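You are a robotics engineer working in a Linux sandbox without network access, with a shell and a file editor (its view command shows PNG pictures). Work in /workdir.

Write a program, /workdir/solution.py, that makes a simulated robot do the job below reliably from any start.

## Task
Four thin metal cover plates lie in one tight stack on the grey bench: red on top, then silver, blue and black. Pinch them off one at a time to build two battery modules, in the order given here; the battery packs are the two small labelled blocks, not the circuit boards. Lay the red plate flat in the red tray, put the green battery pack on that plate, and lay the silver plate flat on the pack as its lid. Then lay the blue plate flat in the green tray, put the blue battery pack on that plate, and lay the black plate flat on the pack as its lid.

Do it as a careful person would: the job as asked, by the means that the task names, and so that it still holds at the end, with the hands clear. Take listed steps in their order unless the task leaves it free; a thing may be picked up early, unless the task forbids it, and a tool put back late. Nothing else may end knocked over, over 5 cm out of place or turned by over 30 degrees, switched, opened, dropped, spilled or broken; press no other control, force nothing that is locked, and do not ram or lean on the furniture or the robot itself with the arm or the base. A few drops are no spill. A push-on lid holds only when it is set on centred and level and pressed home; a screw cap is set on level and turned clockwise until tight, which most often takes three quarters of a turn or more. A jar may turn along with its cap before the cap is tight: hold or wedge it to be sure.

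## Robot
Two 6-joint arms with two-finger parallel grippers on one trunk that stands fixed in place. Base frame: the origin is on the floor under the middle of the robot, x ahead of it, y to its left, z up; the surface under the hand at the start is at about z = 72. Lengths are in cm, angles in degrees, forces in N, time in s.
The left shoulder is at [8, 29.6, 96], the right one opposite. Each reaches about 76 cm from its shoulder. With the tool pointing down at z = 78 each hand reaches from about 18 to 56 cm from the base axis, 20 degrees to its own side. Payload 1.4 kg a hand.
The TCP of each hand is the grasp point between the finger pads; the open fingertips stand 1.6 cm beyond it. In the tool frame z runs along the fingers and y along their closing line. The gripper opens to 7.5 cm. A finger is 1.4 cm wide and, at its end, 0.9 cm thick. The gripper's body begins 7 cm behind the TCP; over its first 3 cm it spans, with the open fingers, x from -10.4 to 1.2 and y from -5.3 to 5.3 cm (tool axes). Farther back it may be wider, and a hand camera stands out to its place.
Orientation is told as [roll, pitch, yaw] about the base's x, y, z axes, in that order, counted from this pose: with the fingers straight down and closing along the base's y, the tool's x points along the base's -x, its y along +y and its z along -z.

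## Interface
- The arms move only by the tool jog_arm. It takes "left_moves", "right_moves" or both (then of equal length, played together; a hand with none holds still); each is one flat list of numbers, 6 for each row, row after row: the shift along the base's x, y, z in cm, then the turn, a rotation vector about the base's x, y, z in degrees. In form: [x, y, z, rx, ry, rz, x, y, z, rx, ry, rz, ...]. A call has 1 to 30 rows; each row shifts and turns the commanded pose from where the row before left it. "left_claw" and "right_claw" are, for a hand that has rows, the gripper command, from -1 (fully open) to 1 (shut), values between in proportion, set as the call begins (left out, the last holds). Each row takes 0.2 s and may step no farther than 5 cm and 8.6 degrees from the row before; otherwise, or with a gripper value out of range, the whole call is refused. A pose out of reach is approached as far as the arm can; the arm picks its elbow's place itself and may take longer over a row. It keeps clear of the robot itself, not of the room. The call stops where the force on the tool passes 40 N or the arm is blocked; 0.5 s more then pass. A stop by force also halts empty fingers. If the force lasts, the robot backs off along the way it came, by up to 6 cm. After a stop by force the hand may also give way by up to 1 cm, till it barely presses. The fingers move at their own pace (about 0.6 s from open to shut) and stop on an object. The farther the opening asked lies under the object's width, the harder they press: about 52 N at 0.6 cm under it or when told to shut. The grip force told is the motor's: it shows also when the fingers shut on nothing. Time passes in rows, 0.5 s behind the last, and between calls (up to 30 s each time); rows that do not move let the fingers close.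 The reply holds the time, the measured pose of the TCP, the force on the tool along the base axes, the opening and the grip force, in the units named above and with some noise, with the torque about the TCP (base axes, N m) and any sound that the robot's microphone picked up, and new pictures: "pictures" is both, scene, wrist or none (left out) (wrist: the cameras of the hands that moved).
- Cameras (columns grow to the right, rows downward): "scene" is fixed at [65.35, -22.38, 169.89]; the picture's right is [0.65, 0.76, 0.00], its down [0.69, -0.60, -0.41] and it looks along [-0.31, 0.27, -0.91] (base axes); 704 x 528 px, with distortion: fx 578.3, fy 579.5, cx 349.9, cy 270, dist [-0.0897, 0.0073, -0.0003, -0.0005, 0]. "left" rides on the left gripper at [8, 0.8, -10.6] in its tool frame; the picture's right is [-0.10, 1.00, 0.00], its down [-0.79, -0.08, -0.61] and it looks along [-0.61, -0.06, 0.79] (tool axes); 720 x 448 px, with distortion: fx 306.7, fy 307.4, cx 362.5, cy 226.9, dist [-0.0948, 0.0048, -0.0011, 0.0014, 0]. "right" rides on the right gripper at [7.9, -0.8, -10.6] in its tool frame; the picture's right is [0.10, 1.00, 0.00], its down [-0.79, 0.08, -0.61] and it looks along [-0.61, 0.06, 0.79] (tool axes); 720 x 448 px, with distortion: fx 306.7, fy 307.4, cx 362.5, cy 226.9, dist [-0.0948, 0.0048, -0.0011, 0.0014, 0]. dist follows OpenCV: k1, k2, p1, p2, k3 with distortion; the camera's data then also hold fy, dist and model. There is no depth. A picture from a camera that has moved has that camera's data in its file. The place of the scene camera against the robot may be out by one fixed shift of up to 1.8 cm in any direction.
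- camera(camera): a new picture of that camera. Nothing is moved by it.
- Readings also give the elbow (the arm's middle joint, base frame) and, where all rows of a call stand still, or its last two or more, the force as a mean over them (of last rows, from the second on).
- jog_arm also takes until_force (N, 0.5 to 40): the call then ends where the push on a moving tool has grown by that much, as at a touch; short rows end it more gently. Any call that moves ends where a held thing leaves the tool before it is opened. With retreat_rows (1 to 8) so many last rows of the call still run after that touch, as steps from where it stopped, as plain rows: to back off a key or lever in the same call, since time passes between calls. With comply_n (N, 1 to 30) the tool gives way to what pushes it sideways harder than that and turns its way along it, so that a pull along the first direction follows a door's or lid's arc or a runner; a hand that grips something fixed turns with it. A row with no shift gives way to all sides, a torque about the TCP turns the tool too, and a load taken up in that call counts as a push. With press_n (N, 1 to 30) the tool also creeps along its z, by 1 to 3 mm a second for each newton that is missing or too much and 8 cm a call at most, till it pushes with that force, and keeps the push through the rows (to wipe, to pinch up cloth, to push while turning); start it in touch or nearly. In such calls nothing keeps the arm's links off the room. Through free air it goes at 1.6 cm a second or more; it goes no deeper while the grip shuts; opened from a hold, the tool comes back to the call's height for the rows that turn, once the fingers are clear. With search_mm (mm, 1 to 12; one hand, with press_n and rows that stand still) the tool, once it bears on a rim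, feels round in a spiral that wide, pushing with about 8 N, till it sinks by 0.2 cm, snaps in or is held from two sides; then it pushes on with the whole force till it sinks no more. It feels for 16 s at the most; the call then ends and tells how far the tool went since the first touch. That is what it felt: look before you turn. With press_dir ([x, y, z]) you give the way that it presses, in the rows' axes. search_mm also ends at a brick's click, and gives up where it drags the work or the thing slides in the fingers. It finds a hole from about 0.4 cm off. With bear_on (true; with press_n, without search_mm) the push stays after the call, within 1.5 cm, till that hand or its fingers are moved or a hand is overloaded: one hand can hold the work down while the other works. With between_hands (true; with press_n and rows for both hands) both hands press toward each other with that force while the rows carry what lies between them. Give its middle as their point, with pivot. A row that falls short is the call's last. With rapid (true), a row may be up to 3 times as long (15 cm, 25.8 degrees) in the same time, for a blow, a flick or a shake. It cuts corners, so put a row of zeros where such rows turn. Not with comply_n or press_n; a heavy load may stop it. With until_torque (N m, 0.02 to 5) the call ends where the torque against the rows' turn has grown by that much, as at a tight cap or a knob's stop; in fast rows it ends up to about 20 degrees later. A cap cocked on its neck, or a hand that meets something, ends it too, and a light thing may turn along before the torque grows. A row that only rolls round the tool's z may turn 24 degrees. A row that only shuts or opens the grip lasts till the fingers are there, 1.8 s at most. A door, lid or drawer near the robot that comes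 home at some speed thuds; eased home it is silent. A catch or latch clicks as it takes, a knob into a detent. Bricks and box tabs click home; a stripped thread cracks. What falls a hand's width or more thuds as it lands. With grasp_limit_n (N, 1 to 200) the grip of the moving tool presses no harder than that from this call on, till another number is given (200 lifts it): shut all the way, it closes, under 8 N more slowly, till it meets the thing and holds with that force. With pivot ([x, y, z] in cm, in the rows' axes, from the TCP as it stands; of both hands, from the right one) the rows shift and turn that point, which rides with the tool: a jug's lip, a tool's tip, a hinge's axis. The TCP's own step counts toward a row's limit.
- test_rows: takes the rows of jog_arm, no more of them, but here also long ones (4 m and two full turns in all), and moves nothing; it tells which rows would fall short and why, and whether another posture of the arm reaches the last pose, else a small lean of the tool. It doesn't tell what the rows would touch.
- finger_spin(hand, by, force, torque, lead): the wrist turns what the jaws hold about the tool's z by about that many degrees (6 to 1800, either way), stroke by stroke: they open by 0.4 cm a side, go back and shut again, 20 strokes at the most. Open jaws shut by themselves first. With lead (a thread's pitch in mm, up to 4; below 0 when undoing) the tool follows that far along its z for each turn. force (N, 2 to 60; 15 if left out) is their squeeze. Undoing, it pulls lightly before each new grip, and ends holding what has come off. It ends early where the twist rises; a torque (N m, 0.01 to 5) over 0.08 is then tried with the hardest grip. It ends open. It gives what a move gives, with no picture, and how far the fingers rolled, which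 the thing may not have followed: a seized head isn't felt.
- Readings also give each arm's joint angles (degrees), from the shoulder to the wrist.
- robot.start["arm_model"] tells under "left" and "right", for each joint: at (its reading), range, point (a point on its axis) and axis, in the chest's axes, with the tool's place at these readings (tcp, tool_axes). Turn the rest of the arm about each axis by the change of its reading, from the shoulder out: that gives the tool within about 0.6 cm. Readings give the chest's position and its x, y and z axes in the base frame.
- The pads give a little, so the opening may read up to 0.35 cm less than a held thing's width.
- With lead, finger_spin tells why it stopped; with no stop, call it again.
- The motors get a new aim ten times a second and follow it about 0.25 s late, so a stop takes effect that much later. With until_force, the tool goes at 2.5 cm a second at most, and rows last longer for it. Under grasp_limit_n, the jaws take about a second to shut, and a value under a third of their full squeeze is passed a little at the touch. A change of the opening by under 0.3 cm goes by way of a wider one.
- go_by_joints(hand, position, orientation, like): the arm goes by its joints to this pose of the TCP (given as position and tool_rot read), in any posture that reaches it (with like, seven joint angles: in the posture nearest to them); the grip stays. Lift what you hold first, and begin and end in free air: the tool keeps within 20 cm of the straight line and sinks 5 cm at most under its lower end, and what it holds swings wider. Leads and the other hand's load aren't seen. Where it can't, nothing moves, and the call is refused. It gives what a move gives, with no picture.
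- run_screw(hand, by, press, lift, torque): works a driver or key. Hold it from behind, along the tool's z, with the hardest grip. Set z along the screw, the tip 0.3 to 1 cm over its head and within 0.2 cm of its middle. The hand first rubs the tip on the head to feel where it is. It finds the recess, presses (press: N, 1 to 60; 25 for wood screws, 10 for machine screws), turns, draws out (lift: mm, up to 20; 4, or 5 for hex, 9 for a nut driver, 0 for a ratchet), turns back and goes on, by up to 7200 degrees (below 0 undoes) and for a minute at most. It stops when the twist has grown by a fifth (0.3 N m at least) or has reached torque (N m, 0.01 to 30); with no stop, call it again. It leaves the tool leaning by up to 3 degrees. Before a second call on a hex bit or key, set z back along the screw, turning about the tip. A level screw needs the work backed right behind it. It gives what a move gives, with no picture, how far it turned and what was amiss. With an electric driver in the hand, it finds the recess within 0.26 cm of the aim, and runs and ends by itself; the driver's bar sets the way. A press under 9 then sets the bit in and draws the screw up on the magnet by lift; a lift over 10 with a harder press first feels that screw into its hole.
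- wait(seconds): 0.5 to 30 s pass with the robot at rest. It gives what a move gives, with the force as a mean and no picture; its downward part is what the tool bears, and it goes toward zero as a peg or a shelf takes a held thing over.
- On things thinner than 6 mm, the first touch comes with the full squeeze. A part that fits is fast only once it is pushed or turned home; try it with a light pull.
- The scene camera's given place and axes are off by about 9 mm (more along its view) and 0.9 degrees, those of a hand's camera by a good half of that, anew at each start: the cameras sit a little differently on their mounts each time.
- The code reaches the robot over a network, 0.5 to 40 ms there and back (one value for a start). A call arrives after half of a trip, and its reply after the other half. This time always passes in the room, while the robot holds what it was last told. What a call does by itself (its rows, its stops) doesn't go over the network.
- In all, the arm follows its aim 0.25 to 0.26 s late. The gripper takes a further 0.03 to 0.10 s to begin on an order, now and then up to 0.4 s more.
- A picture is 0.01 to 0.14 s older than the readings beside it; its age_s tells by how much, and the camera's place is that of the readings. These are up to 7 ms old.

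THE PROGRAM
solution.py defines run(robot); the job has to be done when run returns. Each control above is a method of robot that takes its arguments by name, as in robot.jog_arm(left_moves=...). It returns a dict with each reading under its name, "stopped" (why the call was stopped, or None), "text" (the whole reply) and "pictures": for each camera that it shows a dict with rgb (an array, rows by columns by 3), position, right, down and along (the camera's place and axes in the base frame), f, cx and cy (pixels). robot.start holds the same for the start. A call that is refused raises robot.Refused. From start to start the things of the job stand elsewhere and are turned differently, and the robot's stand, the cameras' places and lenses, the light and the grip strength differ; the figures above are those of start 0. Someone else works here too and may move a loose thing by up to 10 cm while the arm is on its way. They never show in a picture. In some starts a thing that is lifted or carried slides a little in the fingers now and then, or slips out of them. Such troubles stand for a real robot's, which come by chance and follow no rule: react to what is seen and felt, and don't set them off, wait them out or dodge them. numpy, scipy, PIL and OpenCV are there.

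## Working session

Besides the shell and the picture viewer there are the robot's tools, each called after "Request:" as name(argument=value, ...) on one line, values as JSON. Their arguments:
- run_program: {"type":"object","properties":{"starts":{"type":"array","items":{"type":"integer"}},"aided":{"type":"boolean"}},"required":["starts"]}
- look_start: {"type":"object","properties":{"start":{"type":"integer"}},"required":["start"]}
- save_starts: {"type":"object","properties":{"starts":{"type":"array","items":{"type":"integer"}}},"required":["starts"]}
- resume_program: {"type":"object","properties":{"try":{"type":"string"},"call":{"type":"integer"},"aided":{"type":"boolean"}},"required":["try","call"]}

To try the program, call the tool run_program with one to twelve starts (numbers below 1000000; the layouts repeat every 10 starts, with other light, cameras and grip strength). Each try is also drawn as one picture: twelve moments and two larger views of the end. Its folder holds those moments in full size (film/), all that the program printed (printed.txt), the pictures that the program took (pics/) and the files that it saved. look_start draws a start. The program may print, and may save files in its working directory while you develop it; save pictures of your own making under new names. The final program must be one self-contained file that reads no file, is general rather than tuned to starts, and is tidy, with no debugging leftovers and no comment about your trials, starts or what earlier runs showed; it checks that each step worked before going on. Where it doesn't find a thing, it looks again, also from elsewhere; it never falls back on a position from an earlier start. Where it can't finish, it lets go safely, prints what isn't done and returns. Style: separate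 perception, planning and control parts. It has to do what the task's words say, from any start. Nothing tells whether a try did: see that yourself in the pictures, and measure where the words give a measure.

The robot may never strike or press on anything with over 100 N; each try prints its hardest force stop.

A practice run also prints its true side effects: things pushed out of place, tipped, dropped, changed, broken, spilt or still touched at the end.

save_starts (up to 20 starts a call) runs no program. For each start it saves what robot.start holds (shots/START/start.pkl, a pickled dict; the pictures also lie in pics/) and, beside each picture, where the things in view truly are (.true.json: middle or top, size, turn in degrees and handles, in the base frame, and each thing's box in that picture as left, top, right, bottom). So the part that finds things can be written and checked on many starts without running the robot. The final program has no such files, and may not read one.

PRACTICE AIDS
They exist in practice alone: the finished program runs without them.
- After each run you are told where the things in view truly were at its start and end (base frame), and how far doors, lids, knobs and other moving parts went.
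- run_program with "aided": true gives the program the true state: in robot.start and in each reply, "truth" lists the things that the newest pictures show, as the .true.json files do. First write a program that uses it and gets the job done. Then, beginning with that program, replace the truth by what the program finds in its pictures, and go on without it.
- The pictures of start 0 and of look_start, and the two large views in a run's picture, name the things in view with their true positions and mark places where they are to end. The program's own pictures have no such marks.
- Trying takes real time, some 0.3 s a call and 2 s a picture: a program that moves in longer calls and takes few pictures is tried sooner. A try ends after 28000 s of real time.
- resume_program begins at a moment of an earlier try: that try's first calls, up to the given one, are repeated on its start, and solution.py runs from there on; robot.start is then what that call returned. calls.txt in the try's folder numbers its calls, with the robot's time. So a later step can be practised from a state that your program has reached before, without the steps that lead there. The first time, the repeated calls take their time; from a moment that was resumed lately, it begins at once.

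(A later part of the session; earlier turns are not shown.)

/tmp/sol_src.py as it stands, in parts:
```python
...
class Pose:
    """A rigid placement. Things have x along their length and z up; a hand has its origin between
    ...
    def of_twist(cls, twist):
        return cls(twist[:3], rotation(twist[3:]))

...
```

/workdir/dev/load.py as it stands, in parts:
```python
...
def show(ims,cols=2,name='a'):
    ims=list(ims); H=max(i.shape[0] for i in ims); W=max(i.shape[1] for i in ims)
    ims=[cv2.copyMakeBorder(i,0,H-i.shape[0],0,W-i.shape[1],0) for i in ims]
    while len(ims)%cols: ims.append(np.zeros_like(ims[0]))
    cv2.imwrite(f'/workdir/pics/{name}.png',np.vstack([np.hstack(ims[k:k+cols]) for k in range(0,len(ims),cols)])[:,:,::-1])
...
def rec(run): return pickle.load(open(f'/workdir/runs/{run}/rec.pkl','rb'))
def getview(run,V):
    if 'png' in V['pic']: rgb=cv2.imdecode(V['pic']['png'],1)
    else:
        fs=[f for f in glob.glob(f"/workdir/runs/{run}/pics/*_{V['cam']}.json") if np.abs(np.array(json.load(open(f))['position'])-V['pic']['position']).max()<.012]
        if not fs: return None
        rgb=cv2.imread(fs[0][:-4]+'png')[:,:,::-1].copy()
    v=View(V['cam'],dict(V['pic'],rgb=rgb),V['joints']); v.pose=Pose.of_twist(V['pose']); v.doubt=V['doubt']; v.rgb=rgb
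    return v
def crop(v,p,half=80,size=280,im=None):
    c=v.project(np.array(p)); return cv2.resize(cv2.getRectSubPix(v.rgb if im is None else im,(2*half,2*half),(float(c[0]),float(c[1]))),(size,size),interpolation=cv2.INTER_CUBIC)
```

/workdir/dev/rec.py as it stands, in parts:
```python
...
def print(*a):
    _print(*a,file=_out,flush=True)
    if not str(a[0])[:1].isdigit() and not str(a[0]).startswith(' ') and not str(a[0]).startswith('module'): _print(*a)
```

View /workdir/pics/a.png

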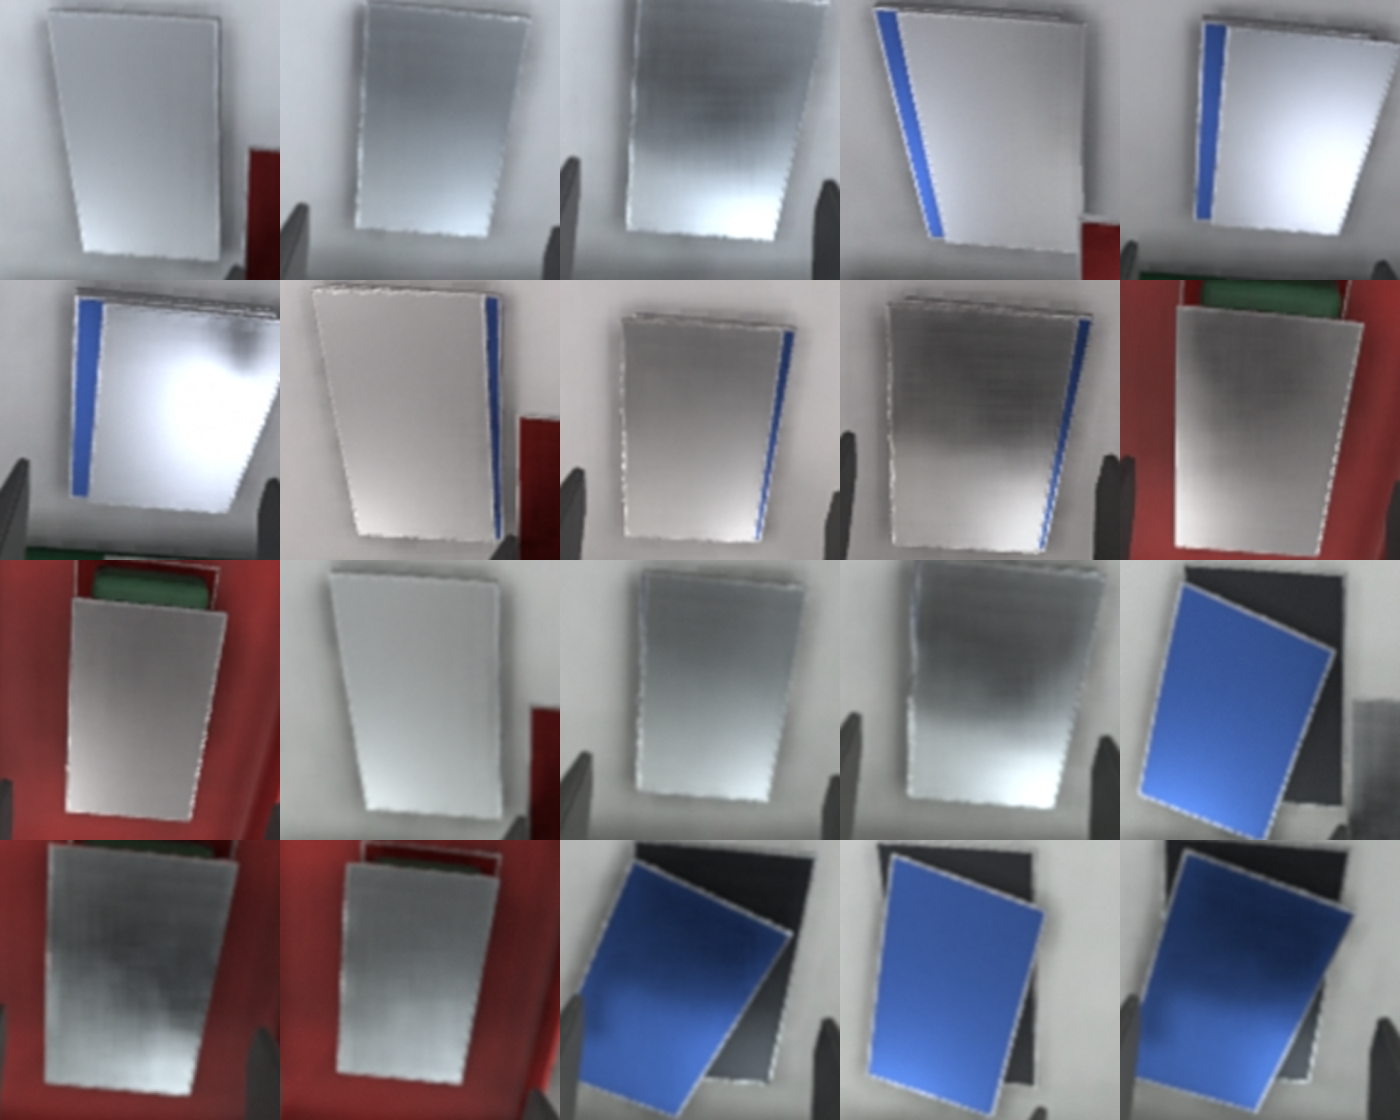

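```bash
cd /workdir/dev; cat > c5.py <<'E'
from load import *
ims=[]
for run in ('006_start0','006_start2','006_start3'):
    for V in rec(run)['views']:
        if V['focus']==['green pack'] and V['tag'] in('pick2','placed3','target') or (V['held'] and V['held'][0]=='green pack' and V['tag']=='lifted'):
            v=getview(run,V)
            if not v: continue
            P=Pose.of_twist(V['things']['green pack']) if V['focus'] else Pose.of_twist(V['hand'])@Pose.of_twist(V['held'][1])
            ims.append(crop(v,P@[0,0,1.5],85,330))
print(len(ims)); show(ims[:12],4)
E
python c5.py
```

```text
10
```

View /workdir/pics/a.png

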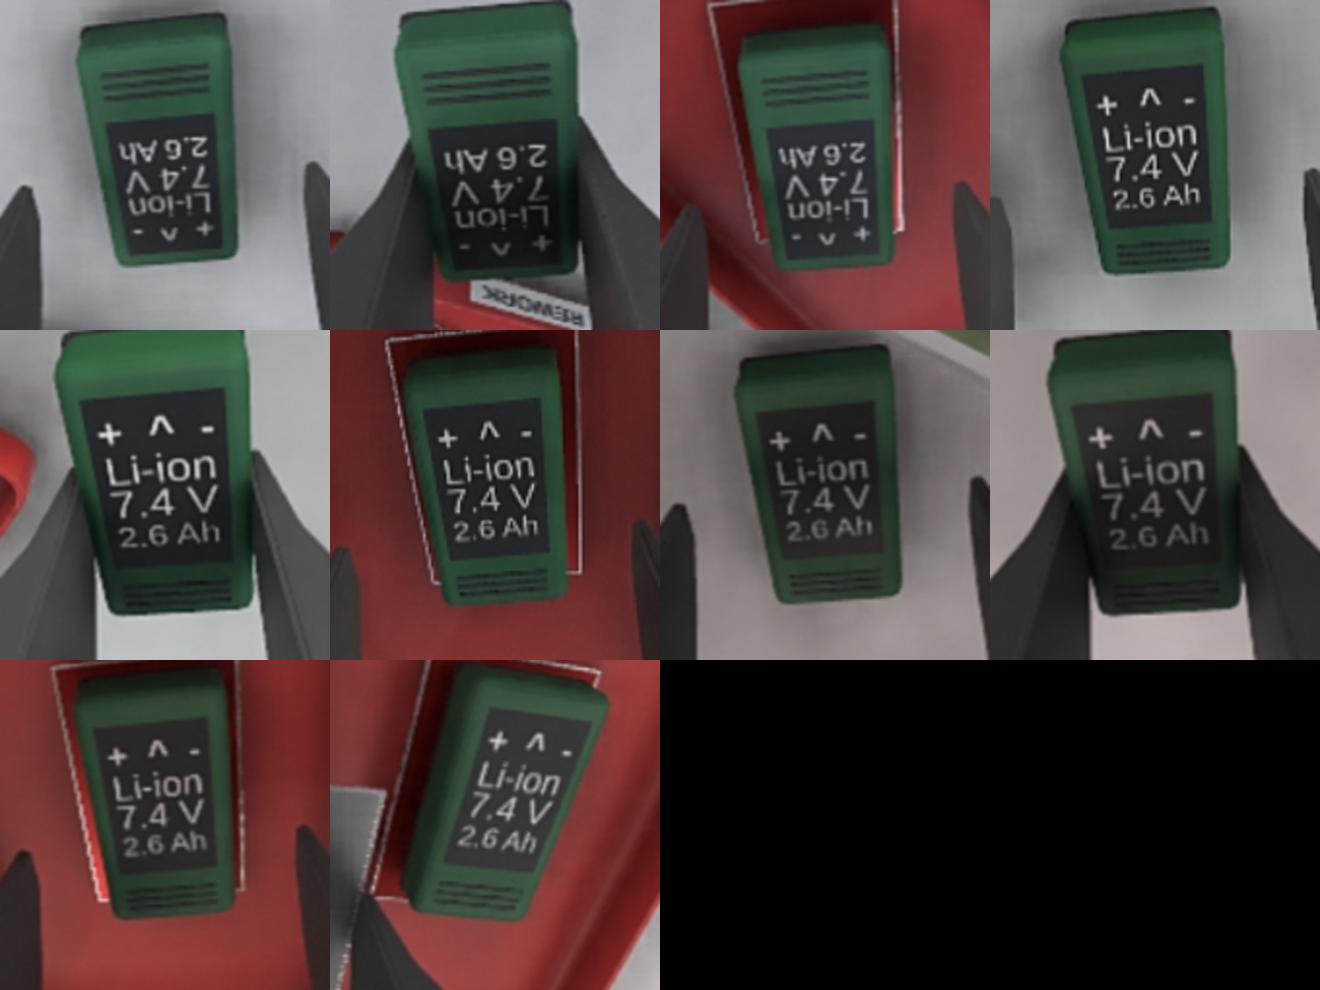

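```bash
cd /workdir; ls; ls src dev runs; wc -l src/*.py dev/*.py; cat src/00_head.py src/10_geometry.py
```

```text
dev
pics
runs
shots
solution.py
src
start0
dev:
D.pkl
E.pkl
a1.py
a2.py
a3.py
a4.py
a5.py
a6.py
a7.py
b1.py
b2.py
b3.py
b4.py
c1.py
c2.py
c3.py
c4.py
c5.py
e1.py
e2.py
e3.py
e4.py
e5.py
kin.py
load.py
rec.py
sil.py
vis.py
xlib.py

runs:
002_start0
003_start0
004_start0
004_start17
004_start27
004_start7
005_start1
006_start0
006_start2
006_start3
006_start4
006_start6
006_start9
007_start6
008_start6
008_start9

src:
00_head.py
10_geometry.py
20_views.py
30_outlines.py
40_calibration.py
50_world.py
60_planning.py
70_control.py
   26 src/00_head.py
  166 src/10_geometry.py
   96 src/20_views.py
  189 src/30_outlines.py
  160 src/40_calibration.py
   81 src/50_world.py
   86 src/60_planning.py
  110 src/70_control.py
   19 dev/a1.py
   37 dev/a2.py
   28 dev/a3.py
   29 dev/a4.py
   16 dev/a5.py
   13 dev/a6.py
   18 dev/a7.py
   11 dev/b1.py
   17 dev/b2.py
   22 dev/b3.py
   33 dev/b4.py
   11 dev/c1.py
   26 dev/c2.py
   13 dev/c3.py
    8 dev/c4.py
   10 dev/c5.py
   22 dev/e1.py
   23 dev/e2.py
   28 dev/e3.py
  101 dev/e4.py
   16 dev/e5.py
   26 dev/kin.py
   27 dev/load.py
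   26 dev/rec.py
   59 dev/sil.py
   86 dev/vis.py
   50 dev/xlib.py
 1689 total
"""Builds two battery modules from a tight stack of four thin cover plates.

Perception fits the outlines of the known things to the pictures and, from the same fits,
calibrates the soft arms and the cameras. Planning chooses grips and module headings that both arms
reach. Control moves an arm against its joint friction. The job does each step, looks whether it
worked, and redoes what did not. Lengths are in cm, angles in degrees, forces in N.
"""

from copy import copy
from dataclasses import dataclass, field
from itertools import product

import cv2
import numpy as np
from scipy.linalg import block_diag
from scipy.spatial.transform import Rotation

SIDES = ("left", "right")
BENCH_Z = 72.0
BENCH_AREA = ((20.0, 76.0), (-48.0, 52.0))
TIP_BEYOND_TCP = 1.6
FULL_OPENING = 7.5

TRAY_FLOOR = 0.4
PINCH_DEPTH = 0.135
CARRY_Z = BENCH_Z + 6.0


# ---------------------------------------------------------------------------
# Geometry
# ---------------------------------------------------------------------------

def rotation(vector):
    """Matrix of a rotation vector in degrees."""
    return cv2.Rodrigues(np.radians(np.asarray(vector, float)))[0]


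def rotation_vector(matrix):
    """Rotation vector, in degrees, of a matrix."""
    return Rotation.from_matrix(matrix).as_rotvec(degrees=True)


def attitude(yaw, lean=0.0, roll=0.0):
    """Axes turned by yaw, with the fingers leaning forward and the closing line rolled."""
    return rotation([0, 0, yaw]) @ rotation([0, -lean, 0]) @ rotation([roll, 0, 0])


def wrapped(angle, period=360.0):
    return (angle + period / 2) % period - period / 2


def skew(v):
    return np.array([[0, -v[2], v[1]], [v[2], 0, -v[0]], [-v[1], v[0], 0]])


def nearest_rotation(matrix):
    left, _, right = np.linalg.svd(matrix)
    return left @ right


def twist_transfer(offset):
    """Maps a small twist (cm, degrees) at one point to the same motion at a point that far away."""
    matrix = np.eye(6)
    matrix[:3, 3:] = -np.radians(skew(offset))
    return matrix


def twist_axes(R):
    """Maps a twist given in the axes R to the axes that R is given in."""
    return np.kron(np.eye(2), R)


class Pose:
    """A rigid placement. Things have x along their length and z up; a hand has its origin between
    the fingertips, y along the closing line and z from the fingertips toward the wrist."""

    def __init__(self, p=(0.0, 0.0, 0.0), R=None):
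        self.p = np.array(p, float)
        self.R = np.eye(3) if R is None else R

    @classmethod
    def level(cls, x, y, z, yaw):
        return cls([x, y, z], attitude(yaw))

    @classmethod
    def of_twist(cls, twist):
        return cls(twist[:3], rotation(twist[3:]))

    def __matmul__(self, other):
        if isinstance(other, Pose):
            return Pose(self.p + self.R @ other.p, self.R @ other.R)
        return np.asarray(other, float) @ self.R.T + self.p

    @property
    def inverse(self):
        return Pose(-self.R.T @ self.p, self.R.T)

    @property
    def twist(self):
        return np.r_[self.p, rotation_vector(self.R)]

    @property
    def yaw(self):
        return np.degrees(np.arctan2(self.R[1, 0], self.R[0, 0]))

    @property
    def tilt(self):
        return np.degrees(np.arccos(np.clip(self.R[2, 2], -1, 1)))

    def shifted(self, shift):
        return Pose(self.p + shift, self.R)

    def raised(self, height):
        return self.shifted([0, 0, height])

    def turned(self, angle):
        """The same placement turned about its own z axis."""
        return Pose(self.p, self.R @ attitude(angle))

    def step_to(self, other):
        """Shift and turn, in the outer axes, that lead from this placement to the other."""
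        return np.r_[other.p - self.p, rotation_vector(other.R @ self.R.T)]

    def distance(self, other):
        """Distance as seen from above."""
        return np.linalg.norm(self.p[:2] - other.p[:2])


class Chain:
    """The nominal kinematics of one arm: it swings, bends in three joints, rolls and spins."""

    MOVING = [0, 1, 3, 4, 5, 6]
    SQUARE = np.array([0.0, 0.0, 90.0, 90.0, 90.0, 0.0])
    TOOL_IN_HAND = Pose([0, 0, TIP_BEYOND_TCP], np.diag([-1.0, 1.0, -1.0]))

    def __init__(self, start, side):
        model = start["arm_model"][side]
        chest = Pose(start["chest position"], nearest_rotation(np.transpose(start["chest axes"])))
        tool = chest @ Pose(model["tcp"], nearest_rotation(np.transpose(model["tool_axes"])))
        axes = np.array(model["axis"])[self.MOVING] @ chest.R.T
        self.side = side
        self.limits = np.array(model["range"])[self.MOVING]
        self.hand, self.axes, self.points = self.bend(
            tool @ self.TOOL_IN_HAND.inverse, axes / np.linalg.norm(axes, axis=1, keepdims=True),
            chest @ np.array(model["point"])[self.MOVING], self.SQUARE - np.array(model["at"])[self.MOVING])
        self.wrist = np.r_[self.points[5, :2], self.points[4, 2]]

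    @staticmethod
    def bend(hand, axes, points, angles):
        """The hand, the joints' axes and points on them, after the joints have turned by these angles."""
        link, new_axes, new_points = Pose(), [], []
        for axis, point, angle in zip(axes, points, angles):
            new_axes.append(link.R @ axis)
            new_points.append(link @ point)
            turn = rotation(axis * angle)
            link = link @ Pose(point - turn @ point, turn)
        return link @ hand, np.array(new_axes), np.array(new_points)

    def forward(self, joints):
        """The hand, and the twist that one degree of each joint gives it."""
        hand, axes, points = self.bend(self.hand, self.axes, self.points, joints - self.SQUARE)
        return hand, np.vstack([np.radians(np.cross(axes, hand.p - points)).T, axes.T])

    def inverse(self, hand):
        """The joint angles, elbow up, that put the hand there; None if the arm is too short."""
        wrist = hand @ (self.hand.inverse @ self.wrist) - self.points[0]
        swing = np.degrees(np.arctan2(wrist[1], wrist[0]))
        pitch, roll, spin = Rotation.from_matrix(attitude(-swing) @ hand.R).as_euler("YXZ", degrees=True)
        links = np.diff(np.vstack([self.points[:4], self.wrist]), axis=0)
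        mount, upper, fore, last = links[:, 0] + 1j * links[:, 2]
        goal = np.hypot(*wrist[:2]) + 1j * wrist[2] - mount - last * np.exp(-1j * np.radians(pitch))
        cosine = (abs(goal) ** 2 - abs(upper) ** 2 - abs(fore) ** 2) / (2 * abs(upper * fore))
        if abs(cosine) > 1:
            return None
        elbow = np.angle(fore / upper) + np.arccos(cosine)
        shoulder, elbow = np.degrees([np.angle((upper + fore * np.exp(-1j * elbow)) / goal), elbow])
        angles = np.array([swing, shoulder, elbow, pitch - shoulder - elbow, roll, spin])
        return self.SQUARE + angles * np.sign(self.axes.sum(1))

    def read_hand(self, reading):
        roll, pitch, yaw = reading[self.side + "_tool_rot"]
        R = attitude(yaw, -pitch, roll)
        return Pose(reading[self.side + "_position"] - TIP_BEYOND_TCP * R[:, 2], R)

    def read_joints(self, reading):
        """The joint angles, sharpened by the finer reading of the tool's position."""
        joints = np.array(reading[self.side + "_joint angles"])[self.MOVING]
        hand, jacobian = self.forward(joints)
        weight = np.array([6.0, 6.0, 6.0, 1.0, 1.0, 1.0])
        system = np.vstack([jacobian * weight[:, None], np.eye(6)])
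        error = np.r_[hand.step_to(self.read_hand(reading)) * weight, np.zeros(6)]
        return joints + np.linalg.lstsq(system, error, rcond=None)[0]
```

```bash
cd /workdir; cat src/20_views.py src/30_outlines.py
```

```text
# ---------------------------------------------------------------------------
# Perception: pictures
# ---------------------------------------------------------------------------

class View:
    """One picture with its lens, and the calibration's best guess of where it was taken from."""

    COLOUR_THRESHOLD = {"red": 0.3, "green": 0.15, "blue": 0.24}

    def __init__(self, camera, picture, joints=None):
        self.camera, self.joints = camera, joints
        self.focal = np.array([picture["f"], picture.get("fy", picture["f"])])
        self.centre = np.array([picture["cx"], picture["cy"]])
        self.distortion = np.array(picture.get("dist", np.zeros(5)), float)
        self.pose = reported_pose(picture)
        self.doubt = np.zeros((6, 6))
        self.image = white_balanced(picture["rgb"])
        self.hidden = np.zeros(self.image.shape[:2], np.uint8)

    def pixels(self, local):
        """Pixels of points given in the camera's axes; far outside the picture where not in view."""
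        depth = np.maximum(local[..., 2], 1e-3)
        x, y = local[..., 0] / depth, local[..., 1] / depth
        r2 = x * x + y * y
        k1, k2, p1, p2, k3 = self.distortion
        radial = 1 + r2 * (k1 + r2 * (k2 + r2 * k3))
        bent = np.stack([x * radial + 2 * p1 * x * y + p2 * (r2 + 2 * x * x),
                         y * radial + 2 * p2 * x * y + p1 * (r2 + 2 * y * y)], -1)
        return np.where((r2 < 3.5)[..., None], bent * self.focal + self.centre, -1e4)

    def project(self, points):
        return self.pixels(self.pose.inverse @ points)

    def doubt_at(self, pose):
        """Covariance, in its own axes, that the camera's uncertainty lends to a thing's pose."""
        transfer = twist_axes(pose.R.T) @ twist_transfer(pose.p - self.pose.p)
        return transfer @ self.doubt @ transfer.T

    def behind(self, solids, margin):
        """A copy of the view that these convex solids, widened by a margin in pixels, block."""
        view = copy(self)
        view.hidden = self.hidden.copy()
        for corners in solids:
            local = self.pose.inverse @ corners
            if local[:, 2].max() > 0:
                local[:, 2] = np.maximum(local[:, 2], 0.56 * np.linalg.norm(local[:, :2], axis=1) + 1e-3)
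                hull = cv2.convexHull(np.round(self.pixels(local)).astype(np.int32))
                cv2.fillConvexPoly(view.hidden, hull, 1)
                cv2.polylines(view.hidden, [hull], True, 1, 2 * int(margin) + 1)
        return view

    def colours(self, pixels):
        """Colours at a grid of pixels; not a number outside the picture and where it is blocked."""
        where = pixels.astype(np.float32)
        colours = cv2.remap(self.image, where, None, cv2.INTER_LINEAR, borderValue=(np.nan,) * 3)
        colours[cv2.remap(self.hidden, where, None, cv2.INTER_NEAREST) > 0] = np.nan
        return colours


def reported_pose(picture):
    axes = np.transpose([picture["right"], picture["down"], picture["along"]])
    return Pose(picture["position"], nearest_rotation(axes))


def white_balanced(rgb):
    """The picture scaled so that the grey of the bench is (1, 1, 1)."""
    image = rgb.astype(np.float32)
    colours = image[::5, ::5].reshape(-1, 3)
    light = colours.mean(1)
    greys = colours[(np.ptp(colours, axis=1) < 0.25 * light) & (light > np.percentile(light, 60))]
    return image / np.median(greys if len(greys) else colours, axis=0).clip(1)


def chroma(colours, name):
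    red, green, blue = np.moveaxis(colours, -1, 0)
    if name == "red":
        return red - np.maximum(green, blue)
    if name == "green":
        return green - np.maximum(np.maximum(red, 2.5 * red - 1.5 * blue), 1.4 * blue - 0.4 * green)
    return blue - np.maximum(red, 2 * green - blue)


def purity(colours, name):
    """Above 1 where the colours pass as the named one."""
    return chroma(colours, name) / (View.COLOUR_THRESHOLD[name] * (colours.mean(-1) + 0.06))


def hand_solids(opening):
    """Corners, in the hand's axes, of the two fingers and the gripper's body."""
    finger = np.array([[-0.4, 0, 0], [0.25, 0, 0], [-0.4, 0.3, 0], [0.8, 0, 1.6], [-0.5, 0.7, 2.4],
                       [2.6, 0, 8.0], [-1.3, 0, 7.0], [-1.3, 2.0, 6.4], [-0.6, 2.0, 8.6]])
    finger[:, 1] += opening / 2
    body = np.array(list(product((-0.6, 4.0), (-4.0, 4.0), (7.9, 11.0))))
    return [finger, finger * [1, -1, 1], body]


# ---------------------------------------------------------------------------
# Perception: finding a thing in a picture and fitting its outline
# ---------------------------------------------------------------------------

def ring(length, width, radius, height, shift=0.0):
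    """Corners of a level rectangle with rounded corners."""
    angles = np.radians(np.linspace(0, 90, 4) + np.arange(0, 360, 90)[:, None])
    x = np.array([[1], [-1], [-1], [1]]) * (length / 2 - radius) + radius * np.cos(angles)
    y = np.array([[1], [1], [-1], [-1]]) * (width / 2 - radius) + radius * np.sin(angles)
    return np.c_[x.ravel() + shift, y.ravel(), np.full(x.size, height)]


class Profiles:
    """Colours along lines that cross an outline from within, in steps of half a pixel."""

    PADDING = 4

    def __init__(self, view, pixels, normals, reach):
        steps = np.arange(-2 * (reach + self.PADDING), 2 * (reach + self.PADDING) + 1) / 2
        self.colours = view.colours(pixels[:, None] + normals[:, None] * steps[:, None])
        self.offsets = self.at(steps[None], 0)[0]

    def at(self, values, shift):
        """For each place on the lines, the value that many pixels farther out."""
        first = int(2 * (self.PADDING + shift))
        return values[:, first:values.shape[1] - 4 * self.PADDING + first]

    def drop(self, values):
        return self.at(values, -1) - self.at(values, 1)


def colour_edge(profiles, colour):
    """Strength of the edge at which a colour ends, and where such an edge is plausible."""
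    values, pure = chroma(profiles.colours, colour), purity(profiles.colours, colour)
    plausible = (profiles.at(pure, -3) > 1) & (profiles.at(values, 3) < 0.35 * profiles.at(values, -3))
    return profiles.drop(values), plausible & (profiles.drop(values) > 0.025)


def face_edge(profiles, colour):
    """The same for the edge between a plate's coated face and its bare rim."""
    white = profiles.colours.min(-1)
    plausible = profiles.at(purity(profiles.colours, colour), -3) > 1
    return -profiles.drop(white), plausible & (profiles.drop(white) < -0.08)


@dataclass(frozen=True, eq=False)
class Shape:
    """A kind of thing: its size, the corners of its body, and the convex contours that show."""

    size: tuple
    body: np.ndarray
    contours: tuple


TRAY_BODY = np.vstack([ring(19.67, 12.67, 0.9, 0.0), ring(20.0, 13.0, 1.0, 2.2)])
PACK_BODY = np.vstack([ring(6.9, 3.7, 0.3, 0.1), ring(6.9, 3.7, 0.3, 2.1)])
PLATE_BODY = np.vstack([ring(8.0, 5.0, 0.05, 0.0), ring(8.0, 5.0, 0.05, 0.2)])
TRAY = Shape((20.0, 13.0, 2.5), TRAY_BODY, ((TRAY_BODY, colour_edge),))
PACK = Shape((7.0, 3.8, 2.2), PACK_BODY, ((PACK_BODY, colour_edge),))
PLATE = Shape((8.0, 5.0, 0.2), PLATE_BODY, ((ring(7.7, 4.75, 0.05, 0.2), face_edge),))


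def outline(view, pose, corners, spacing=3.0):
    """Evenly spaced points on the outline of a convex solid: in its own axes, as pixels, and normals."""
    local = view.pose.inverse @ pose @ corners
    if local[:, 2].min() < 1:
        return np.zeros((0, 3)), np.zeros((0, 2)), np.zeros((0, 2))
    flat = local[:, :2] / local[:, 2:]
    first = cv2.convexHull(flat.astype(np.float32), returnPoints=False)[:, 0]
    last = np.roll(first, -1)
    ends = np.r_[0, np.cumsum(np.linalg.norm(flat[first] - flat[last], axis=1))]
    count = int(np.clip(ends[-1] * view.focal[0] / spacing, 40, 200))
    along = np.interp((np.arange(count) + 0.5) / count * ends[-1], ends, np.arange(len(ends)))
    first, last, share = first[along.astype(int)], last[along.astype(int)], along % 1
    share = share * local[first, 2] / (share * local[first, 2] + (1 - share) * local[last, 2])
    runs = corners[last] - corners[first]
    points = corners[first] + share[:, None] * runs
    pixels = view.project(pose @ points)
    tangents = view.project(pose @ (points + 1e-3 * runs)) - pixels
    tangents /= np.linalg.norm(tangents, axis=1, keepdims=True) + 1e-12
    return points, pixels, np.c_[tangents[:, 1], -tangents[:, 0]]


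def find_edges(view, pixels, normals, cue, colour, reach):
    """How far out along each normal the edge lies (not a number if nowhere), and which are in view."""
    profiles = Profiles(view, pixels, normals, reach)
    strength, plausible = cue(profiles, colour)
    score = np.where(plausible, strength, 0) * np.exp(-0.5 * (profiles.offsets / reach) ** 2)
    rows = np.arange(len(pixels))
    best = np.clip(np.nan_to_num(score).argmax(1), 1, len(profiles.offsets) - 2)
    before, peak, after = (strength[rows, best + step] for step in (-1, 0, 1))
    fraction = np.clip(0.5 * (after - before) / np.maximum(2 * peak - before - after, 1e-6), -1, 1)
    offsets = np.where(score[rows, best] > 0, profiles.offsets[best] + fraction / 2, np.nan)
    middle = profiles.colours.shape[1] // 2
    return offsets, np.isfinite(profiles.colours[:, middle - 6:middle + 7, 0]).all(1)


@dataclass
class Sighting:
    """A fitted outline. For a twist t of the pose, |matrix @ t - misfit| tells how ill it would fit."""

    pose: Pose
    in_camera: Pose
    matrix: np.ndarray
    misfit: np.ndarray
    visible: float
    support: float
    surprise: float


def fit_outline(view, shape, colour, guess, covariance):
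    """Moves a guessed pose, as far as its covariance allows, until the contours lie on the edges."""
    prior = np.linalg.inv(covariance)
    twist, ceiling = np.zeros(6), 45
    for _ in range(8):
        pose = guess @ Pose.of_twist(twist)
        slopes, offsets, visible = [], [], []
        for corners, cue in shape.contours:
            points, pixels, normals = outline(view, pose, corners)
            if not len(points):
                return None
            moved = [view.project(pose @ Pose.of_twist(step) @ points) for step in 0.01 * np.eye(6)]
            slopes.append(np.einsum("knc,nc->nk", (moved - pixels) / 0.01, normals))
            spread = np.sqrt(np.median(np.einsum("nk,kl,nl->n", slopes[-1], covariance, slopes[-1])))
            reach = int(np.clip(2 * spread, 3, ceiling))
            found, seen = find_edges(view, pixels, normals, cue, colour, reach)
            offsets.append(found)
            visible.append(seen)
        slopes, offsets, visible = np.vstack(slopes), np.concatenate(offsets), np.concatenate(visible)
        found = np.isfinite(offsets)
        if found.sum() < 12:
            return None
        slopes, offsets, step = slopes[found], offsets[found], np.zeros(6)
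        scale = max(0.5, reach / 4)
        for _ in range(5):
            weights = 24 / len(found) / (scale ** 2 + (offsets - slopes @ step) ** 2)
            step = np.linalg.solve(slopes.T * weights @ slopes + prior,
                                   slopes.T * weights @ offsets - prior @ twist)
        twist += step
        ceiling = max(3, int(0.62 * reach))
    pose, misfit = guess @ Pose.of_twist(twist), offsets - slopes @ step
    blur_bias = np.r_[np.sqrt(weights), 1 / 0.4]
    system = np.vstack([np.c_[slopes, misfit] * np.sqrt(weights)[:, None], np.zeros(7)])
    reduced = np.linalg.qr(np.c_[blur_bias, system], mode="r")[1:7, 1:]
    support = np.count_nonzero((np.abs(misfit) < 1.3) & visible[found]) / max(visible.sum(), 1)
    return Sighting(pose, view.pose.inverse @ pose, reduced[:, :6], reduced[:, 6],
                    visible.mean(), support, twist @ prior @ twist)


def box(x, y, length, width):
    return (np.abs(x) < length / 2) & (np.abs(y) < width / 2)


def pattern(shape, x, y):
    """Weights over a top view whose sum is 1 where a thing of this shape shows its colour."""
    length, width, _ = shape.size
    inside = box(x, y, length - 0.5, width - 0.5)
    around = box(x, y, length + 2.4, width + 2.4) & ~box(x, y, length + 0.8, width + 0.8)
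    parts = [(0.6, inside), (-0.4, around)]
    if shape is PACK:
        label = box(x, y, 3.4, 2.4)
        parts = [(0.45, inside & ~box(x, y, 4.6, 3.0)), (-0.3, label), (-0.25, around)]
    return sum(weight * region / region.sum() for weight, region in parts).astype(np.float32)


def search(view, shape, colour, height, area, count=3):
    """The likeliest poses of a thing whose underside lies at that height within an area of the bench."""
    cell = 0.5 if shape is TRAY else 0.25
    radius = np.hypot(*shape.size[:2]) / 2 + 2
    xs, ys = (np.arange(low - radius, high + radius, cell) for low, high in area)
    grid = np.dstack([*np.meshgrid(xs, ys), np.full((len(ys), len(xs)), height + shape.size[2] * 0.7)])
    feature = np.nan_to_num(np.clip(2 * (purity(view.colours(view.project(grid)), colour) - 1), -1, 1))
    half = int(radius / cell)
    u, v = np.meshgrid(*[np.arange(-half, half + 1) * cell] * 2)
    yaws = np.arange(0, 180, 10)
    scores = np.array([cv2.filter2D(feature, -1, pattern(shape, c * u + s * v, c * v - s * u))
                       for c, s in zip(np.cos(np.radians(yaws)), np.sin(np.radians(yaws)))])
    scores, grid = scores[:, half:-half, half:-half], grid[half:-half, half:-half]
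    poses = []
    for _ in range(count):
        yaw, row, column = np.unravel_index(scores.argmax(), scores.shape)
        if scores[yaw, row, column] < 0.3:
            break
        poses.append(Pose.level(*grid[row, column, :2], height, yaws[yaw]))
        poses[-1].score = scores[yaw, row, column]
        scores[:, np.linalg.norm(grid - grid[row, column], axis=2) < 0.6 * shape.size[1]] = 0
    return poses
```

```bash
cd /workdir; cat src/40_calibration.py src/50_world.py
```

```text
# ---------------------------------------------------------------------------
# Perception: calibrating the arms and cameras from the fitted outlines
# ---------------------------------------------------------------------------

class Unknowns:
    """A block of errors to be estimated, with the spread that they have beforehand."""

    def __init__(self, spread):
        self.spread = np.array(spread, float)
        self.errors = np.zeros(len(spread))
        self.index = None


class Landmark(Unknowns):
    """The pose of a thing for as long as it stays put."""

    def __init__(self, anchor, spread):
        super().__init__(spread)
        self.anchor = anchor

    @property
    def pose(self):
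        return self.anchor @ Pose.of_twist(self.errors)


class SceneCameraModel(Unknowns):
    def __init__(self, picture):
        super().__init__([1.0, 1.0, 1.0, 0.8, 0.8, 0.8])
        self.nominal = reported_pose(picture)

    def camera(self, _joints):
        """The camera's pose, and the twist that each error gives it."""
        return self.nominal @ Pose.of_twist(self.errors), twist_axes(self.nominal.R)


class ArmModel(Unknowns):
    """Where a hand and its camera truly are: the joints are offset and sag, the mounts are off."""

    JOINTS, STAND, MOUNT = slice(0, 9), slice(9, 15), slice(15, 21)

    def __init__(self, start, side):
        offsets, sag = [1.0, 1.5, 1.5, 4.0, 1.5, 3.0], [0.6, 0.6, 0.6]
        stand, mount = [2.0, 1.0, 1.0, 1.2, 1.2, 1.2], [0.3, 0.3, 0.3, 0.35, 0.35, 0.35]
        super().__init__(offsets + sag + stand + mount)
        self.chain = Chain(start, side)
        self.shoulder = Pose(self.chain.points[0])
        self.nominal_mount = self.chain.read_hand(start).inverse @ reported_pose(start["pictures"][side])

    @property
    def stand(self):
        return self.shoulder @ Pose.of_twist(self.errors[self.STAND]) @ self.shoulder.inverse

    @property
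    def mount(self):
        return self.nominal_mount @ Pose.of_twist(self.errors[self.MOUNT])

    def deflection(self, joints):
        """Maps the joints' errors to the angles by which the joints stand off their readings."""
        levers = self.chain.forward(joints)[1][2]
        return np.c_[np.eye(6), np.diag(levers)[:, 1:4]]

    def hand(self, joints):
        return self.stand @ self.chain.forward(joints + self.deflection(joints) @ self.errors[self.JOINTS])[0]

    def camera(self, joints):
        """The camera's pose, and the twist that each error gives it."""
        deflection, stand = self.deflection(joints), self.stand
        hand, jacobian = self.chain.forward(joints + deflection @ self.errors[self.JOINTS])
        hand = stand @ hand
        camera = hand @ self.mount
        by_joints = twist_transfer(camera.p - hand.p) @ twist_axes(stand.R) @ jacobian @ deflection
        return camera, np.c_[by_joints, twist_transfer(camera.p - self.shoulder.p), twist_axes(camera.R)]

    def joints_for(self, hand):
        """The joint readings at which the hand is truly there; None if the arm is too short."""
        angles = self.chain.inverse(self.stand.inverse @ hand)
        if angles is None:
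            return None
        unsagged = angles - self.errors[:6]
        return angles - self.deflection(unsagged) @ self.errors[self.JOINTS]


@dataclass
class Observation:
    model: Unknowns
    joints: np.ndarray
    landmark: Landmark
    in_camera: Pose
    matrix: np.ndarray
    misfit: np.ndarray


class Calibration:
    """A robust least-squares estimate of all camera, arm and landmark errors from all sightings."""

    PLAY = np.diag([0.06, 0.06, 0.06, 0.15, 0.15, 0.15]) ** 2

    def __init__(self, start):
        self.blocks, self.observations, self.covariance = [], [], np.zeros((0, 0))
        self.models = {side: self.include(ArmModel(start, side)) for side in SIDES}
        self.models["scene"] = self.include(SceneCameraModel(start["pictures"]["scene"]))

    def include(self, block):
        block.index = len(self.covariance) + np.arange(len(block.spread))
        self.blocks.append(block)
        self.covariance = block_diag(self.covariance, np.diag(block.spread ** 2))
        return block

    def place(self, view):
        """Gives a view the present estimate of its camera's pose."""
        model = self.models[view.camera]
        view.pose, jacobian = model.camera(view.joints)
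        view.doubt = jacobian @ self.covariance[np.ix_(model.index, model.index)] @ jacobian.T + self.PLAY

    @staticmethod
    def leverage(camera, pose):
        """Maps a twist of the camera to the twist by which a thing seems to move."""
        return -twist_axes(pose.R.T) @ twist_transfer(pose.p - camera.p)

    def linearise(self, model, joints, landmark):
        """The landmark's pose in the camera's axes, its change with the errors, and their indices."""
        camera, jacobian = model.camera(joints)
        pose = landmark.pose
        slopes = np.c_[self.leverage(camera, pose) @ jacobian, np.eye(6)]
        return camera.inverse @ pose, slopes, np.r_[model.index, landmark.index]

    def doubt(self, view, landmark):
        """Covariance of the pose in which the landmark should show in this view."""
        _, slopes, index = self.linearise(self.models[view.camera], view.joints, landmark)
        leverage = self.leverage(view.pose, landmark.pose)
        return slopes @ self.covariance[np.ix_(index, index)] @ slopes.T + leverage @ self.PLAY @ leverage.T

    def add(self, view, landmark, sighting):
        play = sighting.matrix @ self.leverage(view.pose, sighting.pose)
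        whiten = np.linalg.inv(np.linalg.cholesky(np.eye(6) + play @ self.PLAY @ play.T))
        self.observations.append(Observation(self.models[view.camera], view.joints, landmark,
                                             sighting.in_camera, whiten @ sighting.matrix,
                                             whiten @ sighting.misfit))
        self.improve(trusted=self.observations[-1])
        self.improve()
        self.place(view)

    def improve(self, trusted=None):
        """One Gauss-Newton step in which ill-fitting observations, but for a trusted one, count little."""
        prior = 1 / np.concatenate([block.spread for block in self.blocks]) ** 2
        information = np.diag(prior)
        gradient = prior * np.concatenate([block.errors for block in self.blocks])
        for seen in self.observations:
            in_camera, slopes, index = self.linearise(seen.model, seen.joints, seen.landmark)
            residual = seen.matrix @ (seen.in_camera.inverse @ in_camera).twist - seen.misfit
            slopes = seen.matrix @ slopes
            weight = 1 if seen is trusted else 1 / (1 + residual @ residual / 12)
            information[np.ix_(index, index)] += weight * slopes.T @ slopes
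            gradient[index] += weight * slopes.T @ residual
        self.covariance = np.linalg.inv(information)
        step = self.covariance @ gradient
        for block in self.blocks:
            block.errors = block.errors - step[block.index]


# ---------------------------------------------------------------------------
# Perception: what lies where
# ---------------------------------------------------------------------------

@dataclass(eq=False)
class Thing:
    """A tray, pack or plate. Its pose has its origin in the middle of its underside."""

    name: str
    shape: Shape
    colour: str
    landmark: Landmark = None
    support: "Thing" = None

    @property
    def pose(self):
        return self.landmark.pose

    @property
    def surface(self):
        """Height at which something laid on or in it comes to rest."""
        return self.landmark.anchor.p[2] + (TRAY_FLOOR if self.shape is TRAY else self.shape.size[2])

    def rests_on(self, other):
        return self.support is not None and (self.support is other or self.support.rests_on(other))


class World:
    """The things of the job, as last seen."""

    ANYWHERE = [20.0, 20.0, 0.03, 0.2, 0.2, 60.0]
    NEARBY = [0.4, 0.4, 0.03, 0.2, 0.2, 4.0]
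    AFTER_SEARCH = np.diag([1 / 0.5, 1 / 0.5, 0, 0, 0, 1 / 6.0]) ** 2

    def __init__(self, start):
        self.calibration = Calibration(start)
        self.trays = {colour: Thing(colour + " tray", TRAY, colour) for colour in ("red", "green")}
        self.packs = {colour: Thing(colour + " pack", PACK, colour) for colour in ("green", "blue")}
        self.plates = {colour: Thing(colour + " plate", PLATE, colour)
                       for colour in ("red", "silver", "blue", "black")}
        self.things = [*self.trays.values(), *self.packs.values(), *self.plates.values()]

    def put(self, thing, pose, height, spread):
        anchor = Pose.level(*pose.p[:2], height, pose.yaw)
        thing.landmark = self.calibration.include(Landmark(anchor, spread))

    def track(self, view, thing):
        """Fits the thing where it is expected."""
        doubt = self.calibration.doubt(view, thing.landmark)
        return fit_outline(view, thing.shape, thing.colour, thing.pose, doubt)

    def seek(self, view, thing, height, area):
        """Fits the thing at the likeliest place within an area."""
        sightings = []
        for guess in search(view, thing.shape, thing.colour, height, area):
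            loose = view.doubt_at(guess) + np.diag(self.ANYWHERE) ** 2
            doubt = np.linalg.inv(np.linalg.inv(loose) + self.AFTER_SEARCH)
            sightings.append(fit_outline(view, thing.shape, thing.colour, guess, doubt))
        return max(filter(None, sightings), key=lambda seen: seen.support * seen.visible ** 0.3, default=None)

    def locate(self, view, thing, height=BENCH_Z, roam=True):
        """Looks for the thing where it was, then around there. Tells whether it was seen."""
        area = BENCH_AREA
        if thing.landmark:
            seen = self.track(view, thing)
            thing.last = seen
            if seen and seen.support > (0.45 if thing.shape is PACK else 0.65) and seen.visible > 0.35 and seen.surprise < 25:
                self.calibration.add(view, thing.landmark, seen)
                return True
            if not roam:
                return False
            height, area = thing.landmark.anchor.p[2], np.add.outer(thing.pose.p[:2], [-12, 12])
        seen = self.seek(view, thing, height, area)
        thing.last = seen
        if not (seen and seen.support > 0.72 and seen.visible > 0.5):
            return False
        self.put(thing, seen.pose, height, self.ANYWHERE)
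        self.calibration.add(view, thing.landmark, seen)
        return True
```

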